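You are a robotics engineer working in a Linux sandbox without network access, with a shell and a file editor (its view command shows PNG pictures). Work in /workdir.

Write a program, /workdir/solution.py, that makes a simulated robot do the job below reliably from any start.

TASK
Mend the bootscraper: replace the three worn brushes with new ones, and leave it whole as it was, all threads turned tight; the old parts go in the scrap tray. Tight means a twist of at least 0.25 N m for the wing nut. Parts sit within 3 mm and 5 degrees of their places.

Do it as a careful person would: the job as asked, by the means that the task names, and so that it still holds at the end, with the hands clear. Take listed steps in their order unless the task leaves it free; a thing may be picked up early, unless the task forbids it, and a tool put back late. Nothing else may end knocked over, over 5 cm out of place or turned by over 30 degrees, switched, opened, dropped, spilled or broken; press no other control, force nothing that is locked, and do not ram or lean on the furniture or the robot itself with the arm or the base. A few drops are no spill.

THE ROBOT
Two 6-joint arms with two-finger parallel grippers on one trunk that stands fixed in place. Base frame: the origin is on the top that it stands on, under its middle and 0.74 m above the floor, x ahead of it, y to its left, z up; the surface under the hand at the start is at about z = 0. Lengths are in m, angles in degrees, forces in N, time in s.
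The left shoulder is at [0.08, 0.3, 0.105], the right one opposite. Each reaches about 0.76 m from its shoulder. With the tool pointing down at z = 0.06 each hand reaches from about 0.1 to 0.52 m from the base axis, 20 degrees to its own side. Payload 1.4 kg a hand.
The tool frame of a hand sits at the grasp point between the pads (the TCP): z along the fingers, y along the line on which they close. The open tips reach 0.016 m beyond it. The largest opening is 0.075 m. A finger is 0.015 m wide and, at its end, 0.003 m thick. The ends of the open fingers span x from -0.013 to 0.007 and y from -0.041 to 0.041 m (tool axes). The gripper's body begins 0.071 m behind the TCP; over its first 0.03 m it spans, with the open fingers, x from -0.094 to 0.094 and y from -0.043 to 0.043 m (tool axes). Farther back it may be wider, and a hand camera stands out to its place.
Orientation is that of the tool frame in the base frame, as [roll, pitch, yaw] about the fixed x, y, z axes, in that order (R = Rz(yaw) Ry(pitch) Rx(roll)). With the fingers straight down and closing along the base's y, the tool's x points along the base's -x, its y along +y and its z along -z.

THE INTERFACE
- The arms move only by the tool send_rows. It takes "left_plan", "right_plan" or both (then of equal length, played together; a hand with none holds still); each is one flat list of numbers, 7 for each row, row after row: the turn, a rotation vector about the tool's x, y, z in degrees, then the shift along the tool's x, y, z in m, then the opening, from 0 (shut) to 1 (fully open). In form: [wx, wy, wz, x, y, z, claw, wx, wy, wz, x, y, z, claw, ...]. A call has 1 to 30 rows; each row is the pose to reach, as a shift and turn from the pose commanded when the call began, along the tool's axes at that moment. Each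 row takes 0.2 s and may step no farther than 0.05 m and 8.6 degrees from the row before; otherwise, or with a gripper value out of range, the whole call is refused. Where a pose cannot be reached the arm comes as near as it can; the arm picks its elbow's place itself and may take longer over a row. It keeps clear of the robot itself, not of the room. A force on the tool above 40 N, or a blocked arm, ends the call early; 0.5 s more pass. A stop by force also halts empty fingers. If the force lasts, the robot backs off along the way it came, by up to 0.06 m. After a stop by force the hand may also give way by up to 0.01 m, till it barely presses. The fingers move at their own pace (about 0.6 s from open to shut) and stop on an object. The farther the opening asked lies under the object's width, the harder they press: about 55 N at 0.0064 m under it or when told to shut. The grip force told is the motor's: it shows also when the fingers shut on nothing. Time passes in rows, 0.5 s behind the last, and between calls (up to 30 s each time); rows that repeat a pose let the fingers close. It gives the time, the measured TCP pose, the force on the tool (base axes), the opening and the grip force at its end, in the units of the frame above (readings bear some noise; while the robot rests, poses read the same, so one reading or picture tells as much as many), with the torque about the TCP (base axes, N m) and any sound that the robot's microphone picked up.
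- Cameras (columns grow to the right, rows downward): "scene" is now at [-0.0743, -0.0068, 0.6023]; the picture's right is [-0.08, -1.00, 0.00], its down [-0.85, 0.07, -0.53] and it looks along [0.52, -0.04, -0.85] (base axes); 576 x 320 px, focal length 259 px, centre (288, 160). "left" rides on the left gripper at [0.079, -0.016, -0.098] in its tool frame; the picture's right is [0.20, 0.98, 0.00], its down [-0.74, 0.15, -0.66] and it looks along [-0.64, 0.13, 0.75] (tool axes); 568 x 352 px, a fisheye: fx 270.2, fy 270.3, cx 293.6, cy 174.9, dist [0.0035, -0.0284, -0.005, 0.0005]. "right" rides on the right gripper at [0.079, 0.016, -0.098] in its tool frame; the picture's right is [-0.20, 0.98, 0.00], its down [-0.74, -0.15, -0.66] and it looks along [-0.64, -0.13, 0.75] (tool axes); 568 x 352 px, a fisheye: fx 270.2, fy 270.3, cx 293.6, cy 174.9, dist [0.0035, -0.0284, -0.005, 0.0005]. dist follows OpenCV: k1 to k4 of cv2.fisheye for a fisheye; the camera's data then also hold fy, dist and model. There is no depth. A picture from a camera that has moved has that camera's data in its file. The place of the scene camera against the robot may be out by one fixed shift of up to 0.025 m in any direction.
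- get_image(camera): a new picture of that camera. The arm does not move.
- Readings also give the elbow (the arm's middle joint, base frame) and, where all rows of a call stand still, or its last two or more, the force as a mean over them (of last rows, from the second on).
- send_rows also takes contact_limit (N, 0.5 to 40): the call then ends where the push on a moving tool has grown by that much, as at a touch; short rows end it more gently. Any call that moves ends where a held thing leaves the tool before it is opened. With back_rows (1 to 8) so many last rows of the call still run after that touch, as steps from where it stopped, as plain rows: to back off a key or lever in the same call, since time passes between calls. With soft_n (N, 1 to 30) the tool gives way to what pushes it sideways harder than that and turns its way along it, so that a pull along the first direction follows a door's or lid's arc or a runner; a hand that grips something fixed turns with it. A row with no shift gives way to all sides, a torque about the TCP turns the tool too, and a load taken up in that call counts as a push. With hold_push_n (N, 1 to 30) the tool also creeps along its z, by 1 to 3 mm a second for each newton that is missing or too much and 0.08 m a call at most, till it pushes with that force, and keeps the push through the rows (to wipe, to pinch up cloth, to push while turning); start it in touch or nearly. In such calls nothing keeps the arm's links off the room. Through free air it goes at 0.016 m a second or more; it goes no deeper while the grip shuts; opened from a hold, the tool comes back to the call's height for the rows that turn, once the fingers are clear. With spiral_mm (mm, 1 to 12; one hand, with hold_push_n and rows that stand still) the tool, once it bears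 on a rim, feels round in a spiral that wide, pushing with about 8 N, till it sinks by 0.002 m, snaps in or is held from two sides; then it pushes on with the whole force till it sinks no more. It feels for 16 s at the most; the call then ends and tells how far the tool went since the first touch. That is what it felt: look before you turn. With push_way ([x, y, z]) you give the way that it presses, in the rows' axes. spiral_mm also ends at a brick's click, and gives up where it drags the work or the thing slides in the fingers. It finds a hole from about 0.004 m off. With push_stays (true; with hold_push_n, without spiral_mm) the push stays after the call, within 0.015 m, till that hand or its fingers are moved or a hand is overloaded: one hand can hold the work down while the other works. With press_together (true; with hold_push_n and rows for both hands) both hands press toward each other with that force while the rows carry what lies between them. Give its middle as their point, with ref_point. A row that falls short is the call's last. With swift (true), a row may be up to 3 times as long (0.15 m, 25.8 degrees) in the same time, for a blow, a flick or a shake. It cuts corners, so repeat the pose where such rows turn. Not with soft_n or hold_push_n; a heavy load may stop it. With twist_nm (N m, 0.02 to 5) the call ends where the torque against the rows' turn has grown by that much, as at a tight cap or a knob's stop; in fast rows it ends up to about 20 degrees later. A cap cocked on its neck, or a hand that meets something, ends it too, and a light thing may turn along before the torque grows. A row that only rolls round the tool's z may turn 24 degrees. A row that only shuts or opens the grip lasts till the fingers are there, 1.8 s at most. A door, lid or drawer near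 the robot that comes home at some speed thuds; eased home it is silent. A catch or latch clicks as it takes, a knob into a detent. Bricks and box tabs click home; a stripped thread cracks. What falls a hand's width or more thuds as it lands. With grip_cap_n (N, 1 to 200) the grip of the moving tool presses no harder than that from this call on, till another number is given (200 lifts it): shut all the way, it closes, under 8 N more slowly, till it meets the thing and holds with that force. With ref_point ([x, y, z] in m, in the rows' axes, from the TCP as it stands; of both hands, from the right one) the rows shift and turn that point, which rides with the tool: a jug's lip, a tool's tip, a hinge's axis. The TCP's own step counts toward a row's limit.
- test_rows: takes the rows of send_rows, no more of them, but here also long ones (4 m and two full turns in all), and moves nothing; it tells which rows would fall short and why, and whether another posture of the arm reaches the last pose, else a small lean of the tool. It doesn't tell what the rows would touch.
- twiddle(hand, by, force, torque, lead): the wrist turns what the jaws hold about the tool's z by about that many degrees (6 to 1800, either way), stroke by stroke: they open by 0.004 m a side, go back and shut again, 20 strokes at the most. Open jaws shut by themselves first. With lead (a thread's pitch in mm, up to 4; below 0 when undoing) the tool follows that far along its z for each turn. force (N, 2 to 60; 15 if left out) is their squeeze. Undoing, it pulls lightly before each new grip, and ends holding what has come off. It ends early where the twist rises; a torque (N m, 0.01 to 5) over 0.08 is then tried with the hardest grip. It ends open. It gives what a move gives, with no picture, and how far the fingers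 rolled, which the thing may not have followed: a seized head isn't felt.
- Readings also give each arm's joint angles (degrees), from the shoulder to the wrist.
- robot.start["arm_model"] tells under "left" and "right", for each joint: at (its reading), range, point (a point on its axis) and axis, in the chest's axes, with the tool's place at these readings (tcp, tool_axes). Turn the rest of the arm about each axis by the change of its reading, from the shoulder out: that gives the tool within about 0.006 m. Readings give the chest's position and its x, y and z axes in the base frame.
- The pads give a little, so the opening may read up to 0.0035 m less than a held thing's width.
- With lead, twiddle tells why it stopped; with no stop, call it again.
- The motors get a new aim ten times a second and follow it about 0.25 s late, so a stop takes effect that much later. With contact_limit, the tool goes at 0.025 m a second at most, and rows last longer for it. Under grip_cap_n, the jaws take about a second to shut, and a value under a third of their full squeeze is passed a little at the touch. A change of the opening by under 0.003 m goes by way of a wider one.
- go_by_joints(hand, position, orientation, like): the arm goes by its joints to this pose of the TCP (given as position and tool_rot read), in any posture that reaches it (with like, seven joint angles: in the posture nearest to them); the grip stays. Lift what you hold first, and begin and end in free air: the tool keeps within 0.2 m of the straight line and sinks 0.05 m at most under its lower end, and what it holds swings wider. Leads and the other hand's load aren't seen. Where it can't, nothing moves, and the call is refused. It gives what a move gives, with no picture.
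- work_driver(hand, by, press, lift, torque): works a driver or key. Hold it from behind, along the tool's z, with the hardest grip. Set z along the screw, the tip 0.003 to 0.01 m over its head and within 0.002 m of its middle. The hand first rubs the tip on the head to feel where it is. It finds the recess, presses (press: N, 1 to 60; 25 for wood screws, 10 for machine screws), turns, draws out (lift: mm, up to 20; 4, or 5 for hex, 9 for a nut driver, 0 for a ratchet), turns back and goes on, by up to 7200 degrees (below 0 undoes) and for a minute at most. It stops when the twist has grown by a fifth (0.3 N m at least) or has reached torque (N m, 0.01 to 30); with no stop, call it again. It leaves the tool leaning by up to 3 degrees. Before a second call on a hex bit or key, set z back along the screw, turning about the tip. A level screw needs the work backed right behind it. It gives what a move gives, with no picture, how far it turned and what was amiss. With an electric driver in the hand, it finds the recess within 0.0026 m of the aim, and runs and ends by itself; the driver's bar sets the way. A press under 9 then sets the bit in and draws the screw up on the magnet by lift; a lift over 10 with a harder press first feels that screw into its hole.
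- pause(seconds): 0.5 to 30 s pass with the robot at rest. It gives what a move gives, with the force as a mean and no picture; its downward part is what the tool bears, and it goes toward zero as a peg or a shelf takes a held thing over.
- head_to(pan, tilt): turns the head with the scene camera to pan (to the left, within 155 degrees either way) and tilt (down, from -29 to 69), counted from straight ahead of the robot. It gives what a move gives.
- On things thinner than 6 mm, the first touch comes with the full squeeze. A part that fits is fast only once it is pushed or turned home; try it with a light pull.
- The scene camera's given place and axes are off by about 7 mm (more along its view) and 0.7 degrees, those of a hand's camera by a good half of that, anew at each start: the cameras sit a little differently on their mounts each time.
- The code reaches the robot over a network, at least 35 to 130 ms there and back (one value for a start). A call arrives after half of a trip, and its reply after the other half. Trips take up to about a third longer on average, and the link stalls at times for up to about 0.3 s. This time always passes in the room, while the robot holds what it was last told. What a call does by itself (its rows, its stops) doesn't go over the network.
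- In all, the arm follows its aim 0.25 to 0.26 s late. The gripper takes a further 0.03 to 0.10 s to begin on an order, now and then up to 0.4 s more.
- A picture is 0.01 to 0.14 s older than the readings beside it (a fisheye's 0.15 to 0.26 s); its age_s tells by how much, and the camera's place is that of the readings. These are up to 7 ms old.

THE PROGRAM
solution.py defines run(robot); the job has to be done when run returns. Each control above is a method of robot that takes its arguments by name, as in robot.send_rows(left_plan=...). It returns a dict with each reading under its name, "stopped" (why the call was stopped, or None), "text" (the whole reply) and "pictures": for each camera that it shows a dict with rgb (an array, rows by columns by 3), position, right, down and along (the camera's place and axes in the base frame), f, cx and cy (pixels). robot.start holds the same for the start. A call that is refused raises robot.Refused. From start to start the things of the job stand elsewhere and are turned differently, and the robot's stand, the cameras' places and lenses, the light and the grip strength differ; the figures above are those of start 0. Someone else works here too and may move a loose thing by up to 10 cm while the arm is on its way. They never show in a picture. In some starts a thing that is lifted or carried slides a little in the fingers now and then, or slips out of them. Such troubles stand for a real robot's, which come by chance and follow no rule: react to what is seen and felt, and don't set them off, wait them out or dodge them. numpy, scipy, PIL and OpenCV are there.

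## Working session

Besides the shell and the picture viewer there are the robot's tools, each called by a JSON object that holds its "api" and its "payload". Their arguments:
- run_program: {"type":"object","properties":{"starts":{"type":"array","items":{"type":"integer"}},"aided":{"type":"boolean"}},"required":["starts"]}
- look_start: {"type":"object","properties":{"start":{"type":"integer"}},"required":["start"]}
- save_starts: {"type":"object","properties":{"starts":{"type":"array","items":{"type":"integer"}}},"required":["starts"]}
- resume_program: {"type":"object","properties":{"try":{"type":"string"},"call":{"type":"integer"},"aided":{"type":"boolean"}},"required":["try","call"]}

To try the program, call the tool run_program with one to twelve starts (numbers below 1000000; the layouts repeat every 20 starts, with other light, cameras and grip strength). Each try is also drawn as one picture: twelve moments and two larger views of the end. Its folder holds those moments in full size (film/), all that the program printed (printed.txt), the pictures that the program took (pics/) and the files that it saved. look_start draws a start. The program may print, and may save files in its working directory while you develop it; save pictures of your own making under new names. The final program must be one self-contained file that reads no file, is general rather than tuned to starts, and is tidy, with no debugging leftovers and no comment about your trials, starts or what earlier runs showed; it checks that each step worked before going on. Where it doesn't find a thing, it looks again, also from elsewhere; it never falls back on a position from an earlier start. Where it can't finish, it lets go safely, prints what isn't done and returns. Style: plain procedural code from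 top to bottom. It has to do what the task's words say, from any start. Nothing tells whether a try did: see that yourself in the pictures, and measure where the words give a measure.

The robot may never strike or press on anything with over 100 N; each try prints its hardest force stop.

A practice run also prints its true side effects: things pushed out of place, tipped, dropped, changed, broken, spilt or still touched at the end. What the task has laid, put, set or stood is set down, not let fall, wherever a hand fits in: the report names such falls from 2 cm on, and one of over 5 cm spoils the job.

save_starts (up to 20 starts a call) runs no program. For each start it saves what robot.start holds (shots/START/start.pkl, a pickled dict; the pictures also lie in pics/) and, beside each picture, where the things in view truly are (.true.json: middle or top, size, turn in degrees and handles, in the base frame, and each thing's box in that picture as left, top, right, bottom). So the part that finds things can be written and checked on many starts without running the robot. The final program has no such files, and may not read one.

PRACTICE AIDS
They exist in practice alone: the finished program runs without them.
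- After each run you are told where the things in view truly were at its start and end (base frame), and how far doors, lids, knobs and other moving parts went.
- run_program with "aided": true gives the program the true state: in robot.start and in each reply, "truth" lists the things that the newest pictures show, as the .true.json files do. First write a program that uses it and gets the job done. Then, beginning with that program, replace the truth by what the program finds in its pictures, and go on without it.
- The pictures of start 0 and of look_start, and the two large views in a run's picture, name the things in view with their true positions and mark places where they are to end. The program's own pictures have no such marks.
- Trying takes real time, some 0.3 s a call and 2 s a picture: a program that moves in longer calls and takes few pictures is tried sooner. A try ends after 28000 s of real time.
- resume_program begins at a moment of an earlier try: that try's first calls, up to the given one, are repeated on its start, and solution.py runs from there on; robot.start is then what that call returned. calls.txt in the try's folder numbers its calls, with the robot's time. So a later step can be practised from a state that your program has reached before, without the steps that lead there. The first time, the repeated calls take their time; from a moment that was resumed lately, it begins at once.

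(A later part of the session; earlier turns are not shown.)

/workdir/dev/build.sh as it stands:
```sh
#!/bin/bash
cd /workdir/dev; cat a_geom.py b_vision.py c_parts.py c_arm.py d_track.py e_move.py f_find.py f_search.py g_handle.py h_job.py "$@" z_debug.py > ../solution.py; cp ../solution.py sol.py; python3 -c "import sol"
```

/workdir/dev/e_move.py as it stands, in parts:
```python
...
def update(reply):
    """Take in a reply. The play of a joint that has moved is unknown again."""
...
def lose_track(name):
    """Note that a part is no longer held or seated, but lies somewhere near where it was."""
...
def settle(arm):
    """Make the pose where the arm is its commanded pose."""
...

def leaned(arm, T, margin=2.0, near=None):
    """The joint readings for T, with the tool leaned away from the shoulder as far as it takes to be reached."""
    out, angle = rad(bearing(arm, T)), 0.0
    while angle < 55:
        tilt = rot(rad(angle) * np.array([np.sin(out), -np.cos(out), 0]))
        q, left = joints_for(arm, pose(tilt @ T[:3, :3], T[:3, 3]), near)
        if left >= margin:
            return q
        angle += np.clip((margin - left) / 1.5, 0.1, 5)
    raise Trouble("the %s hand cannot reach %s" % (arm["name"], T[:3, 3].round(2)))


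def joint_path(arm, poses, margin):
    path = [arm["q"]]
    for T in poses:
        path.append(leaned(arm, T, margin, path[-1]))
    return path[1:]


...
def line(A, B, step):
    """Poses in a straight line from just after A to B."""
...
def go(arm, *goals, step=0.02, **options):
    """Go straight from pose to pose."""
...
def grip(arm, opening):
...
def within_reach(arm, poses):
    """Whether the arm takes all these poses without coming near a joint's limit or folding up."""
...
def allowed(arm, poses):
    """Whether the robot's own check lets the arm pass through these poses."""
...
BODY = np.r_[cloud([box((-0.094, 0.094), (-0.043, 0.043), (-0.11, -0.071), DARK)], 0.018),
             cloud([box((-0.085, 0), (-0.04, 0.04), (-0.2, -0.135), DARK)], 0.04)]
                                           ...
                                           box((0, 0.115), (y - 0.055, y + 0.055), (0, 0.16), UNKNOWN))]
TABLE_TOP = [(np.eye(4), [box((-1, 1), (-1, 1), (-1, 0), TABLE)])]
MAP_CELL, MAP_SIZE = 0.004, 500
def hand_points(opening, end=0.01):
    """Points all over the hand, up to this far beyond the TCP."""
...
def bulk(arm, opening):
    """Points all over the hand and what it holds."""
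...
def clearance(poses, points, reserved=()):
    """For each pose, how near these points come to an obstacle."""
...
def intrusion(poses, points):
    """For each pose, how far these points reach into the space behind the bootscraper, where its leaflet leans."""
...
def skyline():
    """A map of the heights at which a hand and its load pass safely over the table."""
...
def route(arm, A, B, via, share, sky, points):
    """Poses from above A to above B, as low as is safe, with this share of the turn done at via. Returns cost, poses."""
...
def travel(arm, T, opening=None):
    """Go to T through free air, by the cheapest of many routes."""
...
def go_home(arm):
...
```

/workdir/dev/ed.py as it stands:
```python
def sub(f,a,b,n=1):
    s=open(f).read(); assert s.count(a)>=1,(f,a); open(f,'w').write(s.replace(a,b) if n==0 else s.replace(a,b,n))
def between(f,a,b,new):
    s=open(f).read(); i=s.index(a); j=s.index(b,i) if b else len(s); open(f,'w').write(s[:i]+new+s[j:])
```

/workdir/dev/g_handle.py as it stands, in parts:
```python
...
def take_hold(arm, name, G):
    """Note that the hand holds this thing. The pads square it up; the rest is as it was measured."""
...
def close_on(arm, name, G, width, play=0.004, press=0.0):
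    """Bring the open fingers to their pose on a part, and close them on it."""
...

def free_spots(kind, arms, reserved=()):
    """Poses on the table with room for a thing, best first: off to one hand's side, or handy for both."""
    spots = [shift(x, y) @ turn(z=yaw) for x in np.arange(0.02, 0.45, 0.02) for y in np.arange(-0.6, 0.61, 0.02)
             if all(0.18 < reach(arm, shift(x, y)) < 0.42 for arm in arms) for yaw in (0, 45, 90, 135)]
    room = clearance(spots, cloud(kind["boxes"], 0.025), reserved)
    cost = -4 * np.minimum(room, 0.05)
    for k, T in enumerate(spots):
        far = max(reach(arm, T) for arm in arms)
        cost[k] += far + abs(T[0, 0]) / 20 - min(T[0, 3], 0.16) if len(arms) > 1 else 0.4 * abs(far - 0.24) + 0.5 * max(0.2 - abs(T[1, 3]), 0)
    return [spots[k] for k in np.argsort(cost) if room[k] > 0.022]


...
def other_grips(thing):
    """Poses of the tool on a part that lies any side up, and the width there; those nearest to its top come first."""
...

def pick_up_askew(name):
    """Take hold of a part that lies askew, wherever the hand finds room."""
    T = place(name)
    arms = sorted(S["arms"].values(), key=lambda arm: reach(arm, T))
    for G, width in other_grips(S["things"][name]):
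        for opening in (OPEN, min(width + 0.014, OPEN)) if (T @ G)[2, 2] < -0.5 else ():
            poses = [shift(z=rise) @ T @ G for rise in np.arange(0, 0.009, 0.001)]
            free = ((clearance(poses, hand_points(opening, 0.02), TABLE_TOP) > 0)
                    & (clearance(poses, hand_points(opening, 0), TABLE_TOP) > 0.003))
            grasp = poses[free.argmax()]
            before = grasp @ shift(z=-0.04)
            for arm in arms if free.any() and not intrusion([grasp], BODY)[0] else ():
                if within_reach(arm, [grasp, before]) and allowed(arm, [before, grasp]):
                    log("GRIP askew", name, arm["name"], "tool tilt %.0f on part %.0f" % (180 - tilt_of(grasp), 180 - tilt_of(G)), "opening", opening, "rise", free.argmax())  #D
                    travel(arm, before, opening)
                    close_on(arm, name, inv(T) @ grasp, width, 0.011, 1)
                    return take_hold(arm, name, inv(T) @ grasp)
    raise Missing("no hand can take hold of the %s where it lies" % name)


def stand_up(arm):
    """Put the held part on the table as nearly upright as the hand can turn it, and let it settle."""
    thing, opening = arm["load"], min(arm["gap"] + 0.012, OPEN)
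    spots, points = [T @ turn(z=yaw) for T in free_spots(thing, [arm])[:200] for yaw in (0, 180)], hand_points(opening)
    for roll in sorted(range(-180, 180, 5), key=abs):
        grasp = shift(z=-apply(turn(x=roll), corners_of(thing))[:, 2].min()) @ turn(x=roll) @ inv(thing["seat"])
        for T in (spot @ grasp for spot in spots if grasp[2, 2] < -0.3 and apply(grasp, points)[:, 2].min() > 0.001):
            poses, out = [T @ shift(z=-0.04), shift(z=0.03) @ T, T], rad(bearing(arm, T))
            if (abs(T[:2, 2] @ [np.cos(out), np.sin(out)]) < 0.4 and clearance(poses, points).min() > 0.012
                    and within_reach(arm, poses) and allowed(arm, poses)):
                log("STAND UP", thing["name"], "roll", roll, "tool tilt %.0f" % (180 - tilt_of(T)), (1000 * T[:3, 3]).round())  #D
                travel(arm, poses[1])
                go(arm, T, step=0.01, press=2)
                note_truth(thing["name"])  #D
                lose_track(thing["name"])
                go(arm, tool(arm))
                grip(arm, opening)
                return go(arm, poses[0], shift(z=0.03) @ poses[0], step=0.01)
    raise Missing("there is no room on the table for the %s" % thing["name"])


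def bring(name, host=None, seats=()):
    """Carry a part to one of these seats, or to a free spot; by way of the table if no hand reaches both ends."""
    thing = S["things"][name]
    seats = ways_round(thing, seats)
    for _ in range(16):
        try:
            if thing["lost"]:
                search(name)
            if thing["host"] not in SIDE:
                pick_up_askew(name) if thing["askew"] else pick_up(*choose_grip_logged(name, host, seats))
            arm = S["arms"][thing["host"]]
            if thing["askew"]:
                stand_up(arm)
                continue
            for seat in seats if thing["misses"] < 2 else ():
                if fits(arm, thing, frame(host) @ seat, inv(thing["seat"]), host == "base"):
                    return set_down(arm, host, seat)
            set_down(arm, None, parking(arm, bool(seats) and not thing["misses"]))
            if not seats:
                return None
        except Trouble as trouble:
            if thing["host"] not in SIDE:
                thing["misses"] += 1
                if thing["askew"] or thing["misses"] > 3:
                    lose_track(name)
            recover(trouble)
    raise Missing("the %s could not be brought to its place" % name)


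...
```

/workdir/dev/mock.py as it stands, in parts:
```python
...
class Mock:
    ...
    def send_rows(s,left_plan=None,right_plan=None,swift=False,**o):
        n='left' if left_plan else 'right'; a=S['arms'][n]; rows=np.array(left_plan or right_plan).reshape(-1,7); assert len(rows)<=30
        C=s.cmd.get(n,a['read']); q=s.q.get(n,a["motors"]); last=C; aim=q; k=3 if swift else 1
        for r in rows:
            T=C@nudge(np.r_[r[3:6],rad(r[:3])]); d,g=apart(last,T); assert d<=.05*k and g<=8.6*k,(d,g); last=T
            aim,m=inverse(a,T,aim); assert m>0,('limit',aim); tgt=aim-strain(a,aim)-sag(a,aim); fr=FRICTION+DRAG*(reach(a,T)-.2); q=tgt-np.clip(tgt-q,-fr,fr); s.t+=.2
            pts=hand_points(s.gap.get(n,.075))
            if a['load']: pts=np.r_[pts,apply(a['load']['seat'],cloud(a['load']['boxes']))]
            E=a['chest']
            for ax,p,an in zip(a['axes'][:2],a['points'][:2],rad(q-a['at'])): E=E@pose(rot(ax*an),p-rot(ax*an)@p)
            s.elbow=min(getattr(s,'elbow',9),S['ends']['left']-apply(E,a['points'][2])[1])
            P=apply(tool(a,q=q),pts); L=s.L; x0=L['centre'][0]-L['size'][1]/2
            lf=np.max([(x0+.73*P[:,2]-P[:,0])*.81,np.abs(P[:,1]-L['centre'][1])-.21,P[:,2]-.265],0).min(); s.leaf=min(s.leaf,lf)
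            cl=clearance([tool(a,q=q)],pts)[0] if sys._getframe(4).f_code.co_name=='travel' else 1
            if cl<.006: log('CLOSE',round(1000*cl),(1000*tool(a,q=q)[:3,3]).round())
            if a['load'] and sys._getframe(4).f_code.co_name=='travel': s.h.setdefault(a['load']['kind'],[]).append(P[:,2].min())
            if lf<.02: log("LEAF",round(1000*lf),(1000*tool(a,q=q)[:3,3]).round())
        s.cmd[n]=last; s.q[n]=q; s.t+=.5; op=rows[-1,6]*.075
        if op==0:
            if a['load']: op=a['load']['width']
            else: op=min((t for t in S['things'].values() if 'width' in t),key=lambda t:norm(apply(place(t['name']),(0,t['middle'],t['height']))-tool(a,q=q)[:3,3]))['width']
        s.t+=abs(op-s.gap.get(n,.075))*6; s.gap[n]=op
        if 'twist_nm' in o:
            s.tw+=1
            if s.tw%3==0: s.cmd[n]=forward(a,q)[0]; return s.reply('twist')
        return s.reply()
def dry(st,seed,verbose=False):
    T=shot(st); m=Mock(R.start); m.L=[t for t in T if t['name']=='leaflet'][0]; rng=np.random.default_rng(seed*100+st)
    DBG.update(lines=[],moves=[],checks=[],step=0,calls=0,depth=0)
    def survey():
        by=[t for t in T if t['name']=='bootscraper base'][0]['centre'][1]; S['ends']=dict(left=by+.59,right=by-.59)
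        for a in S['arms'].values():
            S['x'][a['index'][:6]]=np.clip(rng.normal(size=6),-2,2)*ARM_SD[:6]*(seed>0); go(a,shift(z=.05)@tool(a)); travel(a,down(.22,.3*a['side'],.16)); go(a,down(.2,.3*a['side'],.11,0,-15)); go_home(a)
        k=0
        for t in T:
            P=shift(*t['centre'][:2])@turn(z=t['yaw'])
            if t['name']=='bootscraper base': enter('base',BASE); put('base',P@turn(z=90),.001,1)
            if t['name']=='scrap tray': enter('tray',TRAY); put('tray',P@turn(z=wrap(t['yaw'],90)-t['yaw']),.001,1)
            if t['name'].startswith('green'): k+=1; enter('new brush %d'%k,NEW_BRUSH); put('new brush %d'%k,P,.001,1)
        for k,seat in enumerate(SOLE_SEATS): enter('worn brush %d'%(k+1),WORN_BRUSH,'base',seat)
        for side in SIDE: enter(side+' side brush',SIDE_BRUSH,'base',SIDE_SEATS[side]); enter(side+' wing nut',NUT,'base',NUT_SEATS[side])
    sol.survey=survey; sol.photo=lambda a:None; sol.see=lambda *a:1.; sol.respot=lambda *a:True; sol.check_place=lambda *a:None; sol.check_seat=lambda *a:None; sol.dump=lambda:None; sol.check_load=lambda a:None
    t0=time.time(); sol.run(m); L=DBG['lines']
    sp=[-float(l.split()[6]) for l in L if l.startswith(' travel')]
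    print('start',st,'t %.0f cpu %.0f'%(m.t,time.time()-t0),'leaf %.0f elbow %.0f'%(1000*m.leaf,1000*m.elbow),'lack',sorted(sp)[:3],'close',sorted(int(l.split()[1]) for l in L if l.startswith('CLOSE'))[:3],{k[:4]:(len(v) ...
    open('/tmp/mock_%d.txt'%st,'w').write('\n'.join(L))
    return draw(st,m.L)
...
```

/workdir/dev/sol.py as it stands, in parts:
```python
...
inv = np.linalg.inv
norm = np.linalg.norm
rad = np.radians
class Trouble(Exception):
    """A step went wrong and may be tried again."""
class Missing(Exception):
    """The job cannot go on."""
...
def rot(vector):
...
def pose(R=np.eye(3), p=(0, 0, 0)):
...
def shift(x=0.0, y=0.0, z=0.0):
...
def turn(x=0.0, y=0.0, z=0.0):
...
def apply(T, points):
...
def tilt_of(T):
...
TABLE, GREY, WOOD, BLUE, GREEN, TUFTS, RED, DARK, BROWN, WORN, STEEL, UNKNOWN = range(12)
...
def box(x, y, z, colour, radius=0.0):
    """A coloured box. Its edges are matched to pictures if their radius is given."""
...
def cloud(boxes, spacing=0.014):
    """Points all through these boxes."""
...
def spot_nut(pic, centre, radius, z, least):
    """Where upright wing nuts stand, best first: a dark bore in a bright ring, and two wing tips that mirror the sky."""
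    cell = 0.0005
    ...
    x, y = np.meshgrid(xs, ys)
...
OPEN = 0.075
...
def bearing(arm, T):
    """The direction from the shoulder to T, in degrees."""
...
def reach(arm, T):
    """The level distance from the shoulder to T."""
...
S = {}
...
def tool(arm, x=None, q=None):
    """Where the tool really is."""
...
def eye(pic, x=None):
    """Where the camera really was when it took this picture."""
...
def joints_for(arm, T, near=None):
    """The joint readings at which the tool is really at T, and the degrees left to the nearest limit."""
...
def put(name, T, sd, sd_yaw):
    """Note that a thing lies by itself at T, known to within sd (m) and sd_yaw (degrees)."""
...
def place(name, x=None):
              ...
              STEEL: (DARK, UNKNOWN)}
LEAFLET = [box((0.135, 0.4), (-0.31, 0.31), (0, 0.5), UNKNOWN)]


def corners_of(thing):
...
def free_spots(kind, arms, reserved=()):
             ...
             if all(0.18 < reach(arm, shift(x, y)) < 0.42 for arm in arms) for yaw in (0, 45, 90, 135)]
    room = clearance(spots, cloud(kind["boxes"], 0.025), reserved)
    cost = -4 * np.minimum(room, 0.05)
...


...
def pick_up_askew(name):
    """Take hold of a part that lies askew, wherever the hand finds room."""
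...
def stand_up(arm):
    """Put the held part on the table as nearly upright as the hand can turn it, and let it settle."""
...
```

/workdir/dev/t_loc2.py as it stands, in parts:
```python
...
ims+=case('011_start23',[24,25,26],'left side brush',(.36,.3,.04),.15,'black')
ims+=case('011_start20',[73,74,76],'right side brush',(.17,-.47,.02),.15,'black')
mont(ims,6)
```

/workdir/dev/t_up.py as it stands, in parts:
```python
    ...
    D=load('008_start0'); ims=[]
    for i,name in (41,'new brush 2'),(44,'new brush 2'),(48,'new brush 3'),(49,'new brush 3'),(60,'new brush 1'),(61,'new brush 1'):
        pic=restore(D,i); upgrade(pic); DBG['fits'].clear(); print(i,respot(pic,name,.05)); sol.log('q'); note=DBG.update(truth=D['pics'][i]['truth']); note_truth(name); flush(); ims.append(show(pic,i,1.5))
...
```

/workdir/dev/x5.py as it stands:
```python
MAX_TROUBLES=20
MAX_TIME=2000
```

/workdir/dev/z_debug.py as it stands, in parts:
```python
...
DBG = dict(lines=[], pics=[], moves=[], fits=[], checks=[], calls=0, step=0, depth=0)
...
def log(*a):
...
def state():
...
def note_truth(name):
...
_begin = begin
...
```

```bash
cd /workdir/dev; sed -i 's/s.tw%3==0/s.tw%13==0/' mock.py; cat > mock2.py <<'E'
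"""Dry run of picking askew parts and standing them up: mock2.py seed start..."""
from mock import *
import mock
def trial(st,seed,n):
    rng=np.random.default_rng(seed*100+st); out=[]
    def job(robot):
        sol._begin(robot); sol.survey(); s0=state(); m=robot; m0=copy.deepcopy((m.q,m.cmd,m.gap))
        for k in range(n):
            S.update(pickle.loads(s0)); m.q,m.cmd,m.gap=copy.deepcopy(m0)
            name,roll=[('right wing nut',122),('right wing nut',90),('right side brush',54),('right side brush',90),('right side brush',-90),('right side brush',180),('new brush 1',90),('new brush 1',180)][k%8]
            th=S['things'][name]; lose_track(name)
            for _ in range(999):
                T=shift(rng.uniform(.08,.45),rng.uniform(-.5,.5))@turn(z=rng.uniform(0,360))@turn(x=roll); T=shift(z=-apply(T,corners_of(th))[:,2].min())@T
                if clearance([T],apply(np.eye(4),cloud(th['boxes'])))[0]>.002 and norm(T[:2,3]-place('base')[:2,3])<.4 and not intrusion([T],cloud(th['boxes']))[0]: break
            put(name,T,.002,2); th.update(lost=False,askew=True); DBG['lines']=[]; t0=time.time(); ts=m.t
            try:
                sol.holds=lambda *a:True
                pick_up_askew(name); stand_up(S['arms'][th['host']]); res=''
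            except (Trouble,Missing) as e: res='FAIL '+str(e)
            L=DBG['lines']; r=min(reach(a,T) for a in S['arms'].values())
            print(st,name[-9:],roll,'r %.2f'%r,(1000*T[:2,3]).round(),'|',*[' '.join(l.split()[5:]) for l in L if l.startswith(('GRIP','STAND'))],res,'t %.0f cpu %.0f'%(m.t-ts,time.time()-t0),[l for l in L if l.startswith(('CLOSE','LEAF'))][:1] or '',flush=True)
    sol.run=job; mock.draw=lambda *a:None
    import io,contextlib
    dry(st,seed)
for st in sys.argv[3:]: trial(int(st),int(sys.argv[1]),int(sys.argv[2]))
E
(OMP_NUM_THREADS=1 python3 mock2.py 1 16 0 > /tmp/a.txt 2>&1 & OMP_NUM_THREADS=1 python3 mock2.py 1 16 4 > /tmp/b.txt 2>&1; wait); cat /tmp/a.txt /tmp/b.txt | cut -c1-220
```

```text
0  wing nut 122 r 0.39 [389.  97.] | left tool tilt 7 on part 115 opening 0.075 rise 4 roll 70 tool tilt 45 [220. 408. 21.]  t 14 cpu 2 
0  wing nut 90 r 0.33 [313.  81.] | left tool tilt 10 on part 80 opening 0.054 rise 8 roll 30 tool tilt 50 [240. 222. 30.]  t 16 cpu 2 
0 ide brush 54 r 0.25 [107. -58.] | right tool tilt 55 on part 15 opening 0.075 rise 0 roll 0 tool tilt 15 [ 110. -507. 64.]  t 19 cpu 2 
0 ide brush 90 r 0.23 [ 192. -106.] | left tool tilt 0 on part 90 opening 0.075 rise 0 roll 45 tool tilt 45 [ 148. -110. 46.]  t 15 cpu 3 
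0 ide brush -90 r 0.34 [364. 158.] | left tool tilt 0 on part 90 opening 0.075 rise 0 roll -20 tool tilt 70 [359. 396. 59.]  t 15 cpu 1 
0 ide brush 180 r 0.19 [ 227. -392.] | right tool tilt 0 on part 180 opening 0.075 rise 0 roll 110 tool tilt 70 [ 159. -519. 57.]  t 11 cpu 1 
0 w brush 1 90 r 0.24 [149. -79.] | right tool tilt 0 on part 90 opening 0.075 rise 0 roll 25 tool tilt 65 [ 29. -540. 34.]  t 19 cpu 1 
0 w brush 1 180 r 0.14 [ 201. -311.] | right tool tilt 0 on part 180 opening 0.075 rise 0 roll -120 tool tilt 60 [ 181. -539. 34.]  t 12 cpu 1 
0  wing nut 122 r 0.24 [ 211. -108.] | right tool tilt 42 on part 80 opening 0.075 rise 7 roll 35 tool tilt 46 [ 59. -540. 29.]  t 18 cpu 1 
0  wing nut 90 r 0.31 [242. -54.] | left tool tilt 45 on part 45 opening 0.075 rise 6 roll 0 tool tilt 46 [220. 393. 29.]  t 15 cpu 1 
0 ide brush 54 r 0.19 [ 238. -376.] | FAIL no hand can take hold of the right side brush where it lies t 0 cpu 1 
0 ide brush 90 r 0.24 [153.  79.] | left tool tilt 0 on part 90 opening 0.075 rise 0 roll 45 tool tilt 45 [ 149. -110. 47.]  t 16 cpu 4 
0 ide brush -90 r 0.19 [245. 256.] | left tool tilt 0 on part 90 opening 0.075 rise 0 roll -20 tool tilt 70 [360. 394. 59.]  t 14 cpu 2 
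0 ide brush 180 r 0.28 [213. -62.] | right tool tilt 0 on part 180 opening 0.075 rise 0 roll -115 tool tilt 65 [ 164. -519. 43.]  t 19 cpu 2 
0 w brush 1 90 r 0.37 [408. 161.] | left tool tilt 0 on part 90 opening 0.075 rise 0 roll 30 tool tilt 60 [359. 414. 35.]  t 13 cpu 2 
0 w brush 1 180 r 0.21 [ 130. -103.] | left tool tilt 0 on part 180 opening 0.075 rise 0 roll -120 tool tilt 60 [359. 402. 33.]  t 16 cpu 1 
start 0 t 244 cpu 29 leaf 52 elbow 125 lack [-0.0, -0.0] close [] {} | an:1rise []
4  wing nut 122 r 0.19 [ 126. -125.] | left tool tilt 42 on part 80 opening 0.075 rise 7 roll 35 tool tilt 45 [ 40. 540. 27.]  t 23 cpu 6 
4  wing nut 90 r 0.16 [178. 198.] | right tool tilt 45 on part 45 opening 0.075 rise 6 roll 0 tool tilt 46 [ 220. -394. 27.]  t 18 cpu 2 
4 ide brush 54 r 0.21 [251. 214.] | left tool tilt 54 on part 0 opening 0.075 rise 0 FAIL the left arm finds no way to [0.18 0.15 0.07] t 0 cpu 3 
4 ide brush 90 r 0.23 [ 210. -124.] | left tool tilt 0 on part 90 opening 0.075 rise 0 roll 25 tool tilt 65 [105. 539. 43.]  t 22 cpu 3 
4 ide brush -90 r 0.24 [ 183. -100.] | right tool tilt 0 on part 90 opening 0.075 rise 0 roll -20 tool tilt 70 [138. -99. 59.] FAIL the right hand cannot reach [ 0.16 -0.13  0.09] t 13 cpu 2 
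4 ide brush 180 r 0.15 [ 188. -231.] | right tool tilt 0 on part 180 opening 0.05 rise 0 roll -120 tool tilt 60 [137. -78. 47.] FAIL the right arm finds no way to [ 0.14 -0.08  0.08] t 7 cpu 7 
4 w brush 1 90 r 0.25 [233. 123.] | left tool tilt 0 on part 90 opening 0.075 rise 0 roll 25 tool tilt 65 [171. 539. 34.]  t 21 cpu 2 
4 w brush 1 180 r 0.21 [ 210. -148.] | right tool tilt 0 on part 180 opening 0.075 rise 0 roll -120 tool tilt 60 [139. -60. 34.]  t 14 cpu 1 
4  wing nut 122 r 0.22 [141. -90.] | right tool tilt 27 on part 95 opening 0.075 rise 6 roll 50 tool tilt 46 [ 220. -403. 26.]  t 14 cpu 1 
4  wing nut 90 r 0.44 [430. -52.] | right tool tilt 15 on part 75 opening 0.054 rise 2 roll 30 tool tilt 45 [ 220. -404. 26.]  t 15 cpu 2 
4 ide brush 54 r 0.18 [118. 126.] | right tool tilt 55 on part 15 opening 0.075 rise 0 roll 0 tool tilt 15 [ 276. -416. 63.]  t 15 cpu 2 
4 ide brush 90 r 0.32 [325. 484.] | left tool tilt 0 on part 90 opening 0.075 rise 0 roll 25 tool tilt 65 [105. 539. 43.]  t 14 cpu 2 
4 ide brush -90 r 0.26 [224. -97.] | right tool tilt 0 on part 90 opening 0.075 rise 0 roll -20 tool tilt 70 [137. -99. 59.] FAIL the right hand cannot reach [ 0.16 -0.13  0.09] t 14 cpu 2 
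4 ide brush 180 r 0.18 [ 204. -185.] | right tool tilt 0 on part 180 opening 0.075 rise 0 roll -120 tool tilt 60 [137. -58. 47.]  t 17 cpu 3 
4 w brush 1 90 r 0.32 [352. 431.] | left tool tilt 0 on part 90 opening 0.075 rise 0 roll 25 tool tilt 65 [145. 533. 33.]  t 11 cpu 1 
4 w brush 1 180 r 0.26 [108. -42.] | right tool tilt 0 on part 180 opening 0.054 rise 0 roll -120 tool tilt 60 [221. 79. 34.]  t 17 cpu 1 
start 4 t 248 cpu 40 leaf 58 elbow 239 lack [-0.0, -0.0] close [] {} | an:1rise []
```

```bash
cd /workdir/dev; python3 - <<'E'
from ed import *
between('e_move.py','def leaned','def joint_path','''def leaned(arm, T, margin=2.0, near=None):
    """The joint readings for T, with the tool leaned away from the shoulder, or else towards it, till T is reached."""
    out = rad(bearing(arm, T))
    for way in 1, -1:
        angle = 0.0
        while angle < 55:
            tilt = rot(way * rad(angle) * np.array([np.sin(out), -np.cos(out), 0]))
            q, left = joints_for(arm, pose(tilt @ T[:3, :3], T[:3, 3]), near)
            if left >= margin:
                return q
            angle += np.clip((margin - left) / 1.5, 0.1, 5)
    raise Trouble("the %s hand cannot reach %s" % (arm["name"], T[:3, 3].round(2)))


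''')
sub('g_handle.py','def free_spots(kind, arms, reserved=()):','def free_spots(kind, arms, reserved=(), ample=0.05):')
sub('g_handle.py','np.minimum(room, 0.05)','np.minimum(room, ample)')
between('g_handle.py','def pick_up_askew','def bring(','''def pick_up_askew(name):
    """Take hold of a part that lies askew, wherever the hand finds room."""
    T = place(name)
    arms = sorted(S["arms"].values(), key=lambda arm: reach(arm, T))
    for G, width, tilt in ((*grip, tilt) for tilt in (0, 15, -15) for grip in other_grips(S["things"][name])):
        poses = [shift(z=rise) @ T @ G @ turn(x=tilt) for rise in np.arange(0, 0.009, 0.001)]
        for opening in (OPEN, min(width + 0.014, OPEN)) if poses[0][2, 2] < -0.5 else ():
            free = ((clearance(poses, hand_points(opening, 0.02), TABLE_TOP) > 0)
                    & (clearance(poses, hand_points(opening, 0), TABLE_TOP) > 0.003))
            grasp = poses[free.argmax()]
            for arm in arms if free.any() else ():
                if has_access(arm, grasp):
                    log("GRIP askew", name, arm["name"], "tool tilt %.0f on part %.0f" % (180 - tilt_of(grasp), 180 - tilt_of(G)), "opening", opening, "rise", free.argmax(), tilt)  #D
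                    travel(arm, grasp @ shift(z=-0.04), opening)
                    close_on(arm, name, inv(T) @ grasp, width, 0.011, 1)
                    return take_hold(arm, name, G)
    raise Missing("no hand can take hold of the %s where it lies" % name)


def has_access(arm, T):
    """Whether the hand gets to T and away again, along its fingers as well as upwards."""
    poses = [shift(z=0.04) @ T @ shift(z=-0.04), T @ shift(z=-0.04), T, shift(z=0.04) @ T]
    return not intrusion([T], BODY)[0] and within_reach(arm, poses) and allowed(arm, poses)


def stand_up(arm):
    """Put the held part on the table as nearly upright as the hand can turn it, and let it settle."""
    thing, opening = arm["load"], min(arm["gap"] + 0.012, OPEN)
    spots = [T @ turn(z=yaw) for T in free_spots(thing, [arm], (), 0.1)[:200] for yaw in (0, 180)]
    points = hand_points(opening)
    for roll in sorted(range(-180, 180, 5), key=abs):
        grasp = shift(z=-apply(turn(x=roll), corners_of(thing))[:, 2].min()) @ turn(x=roll) @ inv(thing["seat"])
        for T in [spot @ grasp for spot in spots if grasp[2, 2] < -0.3 and apply(grasp, points)[:, 2].min() > 0.001]:
            back, out = T @ shift(z=-0.04), rad(bearing(arm, T))
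            sideways = abs(T[:2, 2] @ [np.cos(out), np.sin(out)]) < 0.4
            if sideways and clearance([T, back], points).min() > 0.012 and has_access(arm, T):
                log("STAND UP", thing["name"], "roll", roll, "tool tilt %.0f" % (180 - tilt_of(T)), (1000 * T[:3, 3]).round())  #D
                travel(arm, shift(z=0.03) @ T)
                go(arm, T, step=0.01, press=2)
                note_truth(thing["name"])  #D
                lose_track(thing["name"])
                go(arm, tool(arm))
                grip(arm, opening)
                return go(arm, back, shift(z=0.04) @ back, step=0.01)
    raise Missing("there is no room on the table for the %s" % thing["name"])


''')
sub('mock2.py',"res=''","go_home(S['arms']['left']); go_home(S['arms']['right']); res=''")
E
./build.sh x5.py; (OMP_NUM_THREADS=1 python3 mock2.py 1 16 0 3 > /tmp/a.txt 2>&1 & OMP_NUM_THREADS=1 python3 mock2.py 1 16 4 5 > /tmp/b.txt 2>&1; wait); cat /tmp/a.txt /tmp/b.txt | cut -c1-200 | sed 's/tool tilt/tt/g; s/opening/o/'
```

```text
0  wing nut 122 r 0.39 [389.  97.] | left tt 2 on part 120 o 0.075 rise 3 0 roll 75 tt 45 [220. 409. 18.]  t 18 cpu 2 
0  wing nut 90 r 0.33 [313.  81.] | left tt 10 on part 80 o 0.054 rise 8 0 roll 35 tt 45 [220. 400. 30.]  t 19 cpu 2 
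0 ide brush 54 r 0.25 [107. -58.] | right tt 59 on part 30 o 0.075 rise 0 0 roll 0 tt 30 [ 113. -556. 63.]  t 21 cpu 2 
0 ide brush 90 r 0.23 [ 192. -106.] | right tt 0 on part 90 o 0.075 rise 0 0 roll 20 tt 70 [ 161. -519. 42.]  t 20 cpu 2 
0 ide brush -90 r 0.34 [364. 158.] | left tt 0 on part 90 o 0.075 rise 0 0 roll -20 tt 70 [359. 416. 59.]  t 20 cpu 2 
0 ide brush 180 r 0.19 [ 227. -392.] | right tt 0 on part 180 o 0.075 rise 0 0 roll 110 tt 70 [ 159. -519. 57.]  t 14 cpu 2 
0 w brush 1 90 r 0.24 [149. -79.] | right tt 0 on part 90 o 0.075 rise 0 0 roll 30 tt 60 [ 144. -555. 36.]  t 20 cpu 2 
0 w brush 1 180 r 0.14 [ 201. -311.] | right tt 0 on part 180 o 0.075 rise 0 0 roll -120 tt 60 [ 181. -539. 34.]  t 16 cpu 1 
0  wing nut 122 r 0.24 [ 211. -108.] | right tt 42 on part 80 o 0.075 rise 7 0 roll 35 tt 46 [ 79. -540. 29.]  t 22 cpu 2 
0  wing nut 90 r 0.31 [242. -54.] | left tt 45 on part 45 o 0.075 rise 6 0 roll 0 tt 46 [220. 393. 29.]  t 20 cpu 2 
0 ide brush 54 r 0.19 [ 238. -376.] | right tt 34 on part 90 o 0.075 rise 0 -15 roll 25 tt 68 [ 97. -580. 44.]  t 14 cpu 4 
0 ide brush 90 r 0.24 [153.  79.] | left tt 0 on part 90 o 0.075 rise 0 0 roll 45 tt 45 [ 149. -110. 47.]  t 19 cpu 4 
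0 ide brush -90 r 0.19 [245. 256.] | left tt 0 on part 90 o 0.075 rise 0 0 roll -20 tt 70 [360. 414. 59.]  t 19 cpu 3 
0 ide brush 180 r 0.28 [213. -62.] | right tt 0 on part 180 o 0.075 rise 0 0 roll -115 tt 65 [ 164. -519. 43.]  t 22 cpu 3 
0 w brush 1 90 r 0.37 [408. 161.] | left tt 0 on part 90 o 0.075 rise 0 0 roll 30 tt 60 [359. 414. 35.]  t 16 cpu 2 
0 w brush 1 180 r 0.21 [ 130. -103.] | right tt 0 on part 180 o 0.075 rise 0 0 roll -120 tt 60 [ 19. -539. 34.]  t 23 cpu 2 
start 0 t 314 cpu 38 leaf 41 elbow 125 lack [-0.0, -0.0, -0.0] close [] {} | an:10 []
3  wing nut 122 r 0.34 [398. 358.] | FAIL no hand can take hold of the right wing nut where it lies t 0 cpu 4 
3  wing nut 90 r 0.19 [187. 162.] | left tt 5 on part 85 o 0.075 rise 0 0 roll 40 tt 45 [226. 600. 25.]  t 24 cpu 2 
3 ide brush 54 r 0.34 [242. -19.] | left tt 46 on part 90 o 0.075 rise 0 0 roll 25 tt 68 [116. -33. 44.]  t 19 cpu 2 
3 ide brush 90 r 0.24 [242. 460.] | left tt 0 on part 90 o 0.075 rise 0 0 roll 25 tt 65 [157. 38. 44.]  t 23 cpu 3 
3 ide brush -90 r 0.23 [157. -93.] | right tt 0 on part 90 o 0.075 rise 0 0 roll -25 tt 65 [154. -75. 62.]  t 17 cpu 2 
3 ide brush 180 r 0.25 [250. 130.] | left tt 0 on part 180 o 0.075 rise 0 0 roll -115 tt 65 [157. 38. 43.]  t 22 cpu 3 
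3 w brush 1 90 r 0.30 [308. 477.] | left tt 0 on part 90 o 0.075 rise 0 0 roll 25 tt 65 [166. 593. 33.]  t 14 cpu 1 
3 w brush 1 180 r 0.22 [139.  93.] | left tt 0 on part 180 o 0.075 rise 0 0 roll -120 tt 60 [161. 626. 34.]  t 19 cpu 2 
3  wing nut 122 r 0.19 [164. 136.] | right tt 12 on part 110 o 0.075 rise 5 0 roll 70 tt 41 [ 190. -120. 24.]  t 27 cpu 3 
3  wing nut 90 r 0.35 [ 384. -171.] | left tt 40 on part 50 o 0.075 rise 7 0 roll 5 tt 46 [235. 600. 28.]  t 27 cpu 2 
3 ide brush 54 r 0.28 [173.  46.] | right tt 54 on part 0 o 0.075 rise 0 0 roll 0 tt 0 [ 298. -316. 63.]  t 14 cpu 2 
3 ide brush 90 r 0.31 [165.  -7.] | right tt 0 on part 90 o 0.075 rise 0 0 roll 35 tt 55 [210. 79. 46.]  t 19 cpu 3 
3 ide brush -90 r 0.16 [201. 223.] | right tt 30 on part 90 o 0.075 rise 8 0 roll -25 tt 68 [124. 24. 64.]  t 20 cpu 2 
3 ide brush 180 r 0.31 [179. -14.] | right tt 0 on part 180 o 0.075 rise 0 0 roll -120 tt 60 [136. -57. 47.]  t 19 cpu 4 
3 w brush 1 90 r 0.13 [194. 301.] | left tt 0 on part 90 o 0.075 rise 0 0 roll 25 tt 65 [151. 599. 34.]  t 16 cpu 2 
3 w brush 1 180 r 0.17 [101. 134.] | left tt 0 on part 180 o 0.075 rise 0 0 roll -120 tt 60 [161. 627. 34.]  t 18 cpu 2 
start 3 t 313 cpu 41 leaf 108 elbow 308 lack [-0.0, -0.0, -0.0] close [] {} | an:10 []
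4  wing nut 122 r 0.19 [ 126. -125.] | right tt 42 on part 80 o 0.075 rise 6 0 roll 35 tt 46 [ 220. -399. 26.]  t 29 cpu 3 
4  wing nut 90 r 0.16 [178. 198.] | right tt 45 on part 45 o 0.075 rise 6 0 roll 0 tt 46 [ 220. -394. 27.]  t 23 cpu 2 
4 ide brush 54 r 0.21 [251. 214.] | left tt 54 on part 0 o 0.075 rise 0 0 FAIL the left arm finds no way to [0.18 0.15 0.07] t 0 cpu 3 
4 ide brush 90 r 0.23 [ 210. -124.] | right tt 0 on part 90 o 0.075 rise 0 0 roll 30 tt 60 [135. -76. 45.]  t 16 cpu 2 
4 ide brush -90 r 0.24 [ 183. -100.] | right tt 0 on part 90 o 0.075 rise 0 0 roll -25 tt 65 [154. -55. 62.]  t 19 cpu 2 
4 ide brush 180 r 0.15 [ 188. -231.] | right tt 0 on part 180 o 0.075 rise 0 0 roll 115 tt 65 [159. -43. 60.]  t 19 cpu 3 
4 w brush 1 90 r 0.25 [233. 123.] | left tt 0 on part 90 o 0.075 rise 0 0 roll 25 tt 65 [171. 539. 34.]  t 24 cpu 2 
4 w brush 1 180 r 0.21 [ 210. -148.] | right tt 0 on part 180 o 0.075 rise 0 0 roll -120 tt 60 [139. -60. 34.]  t 18 cpu 2 
4  wing nut 122 r 0.22 [141. -90.] | right tt 27 on part 95 o 0.075 rise 6 0 roll 50 tt 46 [ 220. -403. 26.]  t 18 cpu 1 
4  wing nut 90 r 0.44 [430. -52.] | right tt 15 on part 75 o 0.054 rise 2 0 roll 30 tt 45 [ 220. -404. 26.]  t 20 cpu 2 
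4 ide brush 54 r 0.18 [118. 126.] | right tt 55 on part 15 o 0.075 rise 0 0 roll 0 tt 15 [ 276. -416. 63.]  t 17 cpu 2 
4 ide brush 90 r 0.32 [325. 484.] | left tt 0 on part 90 o 0.075 rise 0 0 roll 30 tt 60 [134. 75. 45.]  t 21 cpu 3 
4 ide brush -90 r 0.26 [224. -97.] | right tt 0 on part 90 o 0.075 rise 0 0 roll -25 tt 65 [154. -55. 62.]  t 19 cpu 2 
4 ide brush 180 r 0.18 [ 204. -185.] | right tt 0 on part 180 o 0.075 rise 0 0 roll -120 tt 60 [137. -58. 47.]  t 21 cpu 3 
4 w brush 1 90 r 0.32 [352. 431.] | left tt 0 on part 90 o 0.075 rise 0 0 roll 25 tt 65 [145. 533. 33.]  t 14 cpu 1 
4 w brush 1 180 r 0.26 [108. -42.] | right tt 0 on part 180 o 0.054 rise 0 0 roll -120 tt 60 [221. 79. 34.]  t 23 cpu 2 
start 4 t 313 cpu 36 leaf 58 elbow 255 lack [-0.0, -0.0, -0.0] close [] {} | an:10 []
5  wing nut 122 r 0.11 [ 154. -235.] | right tt 17 on part 90 o 0.036 rise 7 15 roll 35 tt 55 [ 45. -540. 22.]  t 24 cpu 4 
5  wing nut 90 r 0.15 [ 210. -281.] | right tt 0 on part 90 o 0.036 rise 0 0 roll 55 tt 35 [ 115. -519. 19.]  t 16 cpu 2 
5 ide brush 54 r 0.30 [146.  14.] | left tt 39 on part 90 o 0.075 rise 0 0 roll 40 tt 52 [ 88. -75. 47.]  t 20 cpu 7 
5 ide brush 90 r 0.19 [  93. -109.] | right tt 0 on part 90 o 0.075 rise 0 0 roll 35 tt 55 [ 133. -547. 46.]  t 21 cpu 2 
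5 ide brush -90 r 0.27 [134. -40.] | left tt 15 on part 90 o 0.052000000000000005 rise 3 15 roll -50 tt 40 [439. 176. 71.]  t 22 cpu 6 ['LEAF -2 [439. 176. 107.]']
5 ide brush 180 r 0.20 [  90. -106.] | right tt 0 on part 180 o 0.075 rise 0 0 roll -115 tt 65 [ 144. -519. 43.]  t 20 cpu 2 
5 w brush 1 90 r 0.30 [214.  41.] | left tt 0 on part 90 o 0.052 rise 0 0 roll 35 tt 55 [122. 84. 38.]  t 18 cpu 3 
5 w brush 1 180 r 0.19 [187. 163.] | left tt 0 on part 180 o 0.075 rise 0 0 roll -120 tt 60 [339. 441. 34.]  t 16 cpu 2 
5  wing nut 122 r 0.23 [141. -81.] | right tt 8 on part 130 o 0.075 rise 4 0 roll 85 tt 45 [ 128. -520. 17.]  t 23 cpu 2 
5  wing nut 90 r 0.30 [ 336. -408.] | right tt 10 on part 80 o 0.054 rise 7 0 roll 35 tt 45 [ 119. -520. 28.]  t 16 cpu 2 
5 ide brush 54 r 0.14 [ 122. -172.] | left tt 55 on part 15 o 0.075 rise 5 0 roll 0 tt 15 [250. 424. 67.]  t 24 cpu 2 
5 ide brush 90 r 0.24 [147. -78.] | right tt 0 on part 90 o 0.075 rise 0 0 roll 35 tt 55 [ 133. -546. 46.]  t 21 cpu 3 
5 ide brush -90 r 0.21 [ 151. -108.] | right tt 0 on part 90 o 0.075 rise 0 0 roll -30 tt 60 [ 144. -519. 65.]  t 21 cpu 3 
5 ide brush 180 r 0.13 [ 148. -391.] | right tt 0 on part 180 o 0.075 rise 0 0 roll -115 tt 65 [ 143. -519. 43.]  t 17 cpu 2 
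5 w brush 1 90 r 0.16 [ 147. -169.] | right tt 0 on part 90 o 0.075 rise 0 0 roll 35 tt 55 [ 142. -535. 38.]  t 20 cpu 2 
5 w brush 1 180 r 0.18 [ 126. -137.] | right tt 0 on part 180 o 0.075 rise 0 0 roll -120 tt 60 [ 161. -499. 34.]  t 18 cpu 2 
start 5 t 331 cpu 47 leaf -17 elbow 99 lack [-0.0, -0.0, -0.0] close [] {} | an:10 []
```

```bash
cd /workdir/dev; python3 - <<'E'
from ed import *
sub('f_search.py','LEAFLET = [box((0.135, 0.4), (-0.31, 0.31), (0, 0.5), UNKNOWN)]\n','')
sub('e_move.py','TABLE_TOP = ','LEAFLET = [box((0.135, 0.4), (-0.31, 0.31), (0, 0.5), UNKNOWN)]\nTABLE_TOP = ')
sub('g_handle.py','room = clearance(spots, cloud(kind["boxes"], 0.025), reserved)','room = clearance(spots, cloud(kind["boxes"], 0.025), [*reserved, (place("base"), LEAFLET)])')
between('g_handle.py','def stand_up','def bring(','''def stand_up(arm):
    """Put the held part on the table as nearly upright as the hand can turn it, and let it settle."""
    thing, opening = arm["load"], min(arm["gap"] + 0.012, OPEN)
    spots = np.array([T @ turn(z=yaw) for T in free_spots(thing, [arm], (), 0.1)[:300] for yaw in (0, 180)])
    points = hand_points(opening)
    for roll in sorted(range(-180, 180, 5), key=abs):
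        grasp = shift(z=-apply(turn(x=roll), corners_of(thing))[:, 2].min()) @ turn(x=roll) @ inv(thing["seat"])
        if grasp[2, 2] > -0.3 or apply(grasp, points)[:, 2].min() < 0.001:
            continue
        room = clearance(spots @ grasp, np.r_[points, points - [0, 0, 0.04]])
        both_ways = np.minimum(room.reshape(-1, 2).min(1), 0.015).repeat(2)
        for k in np.argsort(-both_ways, kind="stable"):
            T, out = spots[k] @ grasp, rad(bearing(arm, spots[k]))
            if room[k] > 0.008 and abs(T[:2, 2] @ [np.cos(out), np.sin(out)]) < 0.4 and has_access(arm, T):
                log("STAND UP", thing["name"], "roll", roll, "tool tilt %.0f" % (180 - tilt_of(T)), (1000 * T[:3, 3]).round())  #D
                travel(arm, shift(z=0.03) @ T)
                go(arm, T, step=0.01, press=2)
                note_truth(thing["name"])  #D
                lose_track(thing["name"])
                go(arm, tool(arm))
                grip(arm, opening)
                return go(arm, T @ shift(z=-0.04), shift(z=0.04) @ T @ shift(z=-0.04), step=0.01)
    raise Missing("there is no room on the table for the %s" % thing["name"])


''')
E
./build.sh x5.py; cat > t_way.py <<'E'
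import sol,mock2
E
python3 - <<'E'
import sys; sys.argv=['x','1','3','4']
import sol
from sol import *
_t=sol.travel
def travel(arm,T,opening=None):
    try: return _t(arm,T,opening)
    except Trouble as e:
        A=tool(arm); print('A',arm['q'].round(),'goal',joints_for(arm,T))
        c,poses=route(arm,A,T,(A+T)[:2,3]/2,.5,skyline(),bulk(arm,.075)); q=arm['q']
        for P in poses+line(poses[-1],T,.03):
            q,m=joints_for(arm,P,q); print((1000*P[:3,3]).round(),q.round(),round(m))
        raise
sol.travel=travel
exec(open('mock2.py').read())
E
```

```text
4  wing nut 122 r 0.19 [ 126. -125.] | right tool tilt 42 on part 80 opening 0.075 rise 6 0 roll 35 tool tilt 46 [161. -1. 26.]  t 25 cpu 3 
4  wing nut 90 r 0.16 [178. 198.] | right tool tilt 45 on part 45 opening 0.075 rise 6 0 roll 0 tool tilt 46 [ 114. -120. 27.]  t 29 cpu 3 
A [-45.  -7. 105.  82.  90.  -0.] goal (array([ 85.269,  10.868, 124.251,  72.802, 138.325,  35.095]), np.float64(15.198464534873693))
[200. 440. 150.] [-45.  -7. 105.  82.  90.  -0.] 6
[199. 424. 125.] [-40. -10. 113.  76.  93.  -0.] 12
[198. 408. 113.] [-33. -12. 118.  74.  96.   0.] 14
[196. 391. 117.] [-26. -14. 120.  75.  99.   2.] 13
[195. 375. 123.] [-18. -16. 120.  77. 102.   4.] 11
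[194. 359. 126.] [ -9. -18. 121.  79. 105.   6.] 9
[193. 343. 129.] [ -0. -19. 121.  81. 108.  10.] 7
[192. 327. 133.] [  9. -19. 121.  83. 110.  13.] 5
[191. 311. 136.] [ 19. -18. 121.  85. 113.  17.] 3
[189. 294. 140.] [ 28. -17. 120.  87. 115.  21.] 1
[188. 278. 142.] [ 37. -15. 120.  88. 118.  25.] 0
[187. 262. 138.] [ 45. -13. 120.  88. 120.  28.] 0
[186. 246. 140.] [ 53. -11. 119.  89. 122.  31.] -1
[185. 230. 145.] [ 60.  -8. 117.  91. 124.  33.] -3
[184. 214. 170.] [ 66.  -6. 111.  97. 126.  35.] -9
[182. 198. 195.] [ 72.  -3. 104. 103. 129.  36.] -15
[181. 181. 220.] [ 77.  -1.  98. 109. 132.  36.] -21
[180. 165. 220.] [ 81.   1.  98. 108. 135.  36.] -20
[179. 149. 220.] [ 85.   3.  98. 107. 138.  35.] -19
[179. 149. 195.] [ 85.   3. 103. 102. 138.  35.] -14
[179. 149. 170.] [ 85.   3. 108.  96. 138.  35.] -8
[179. 149. 145.] [ 85.   4. 113.  90. 138.  35.] -2
[179. 149. 120.] [ 85.   6. 117.  85. 138.  35.] 3
[179. 149.  95.] [ 85.   8. 121.  79. 138.  35.] 9
[179. 149.  70.] [ 85.  11. 124.  73. 138.  35.] 15
4 ide brush 54 r 0.21 [251. 214.] | left tool tilt 54 on part 0 opening 0.075 rise 0 0 FAIL the left arm finds no way to [0.18 0.15 0.07] t 0 cpu 3 
start 4 t 67 cpu 10 leaf 146 elbow 376 lack [] close [] {'nut': (48, 75, 187)} | ar:b0 []
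```

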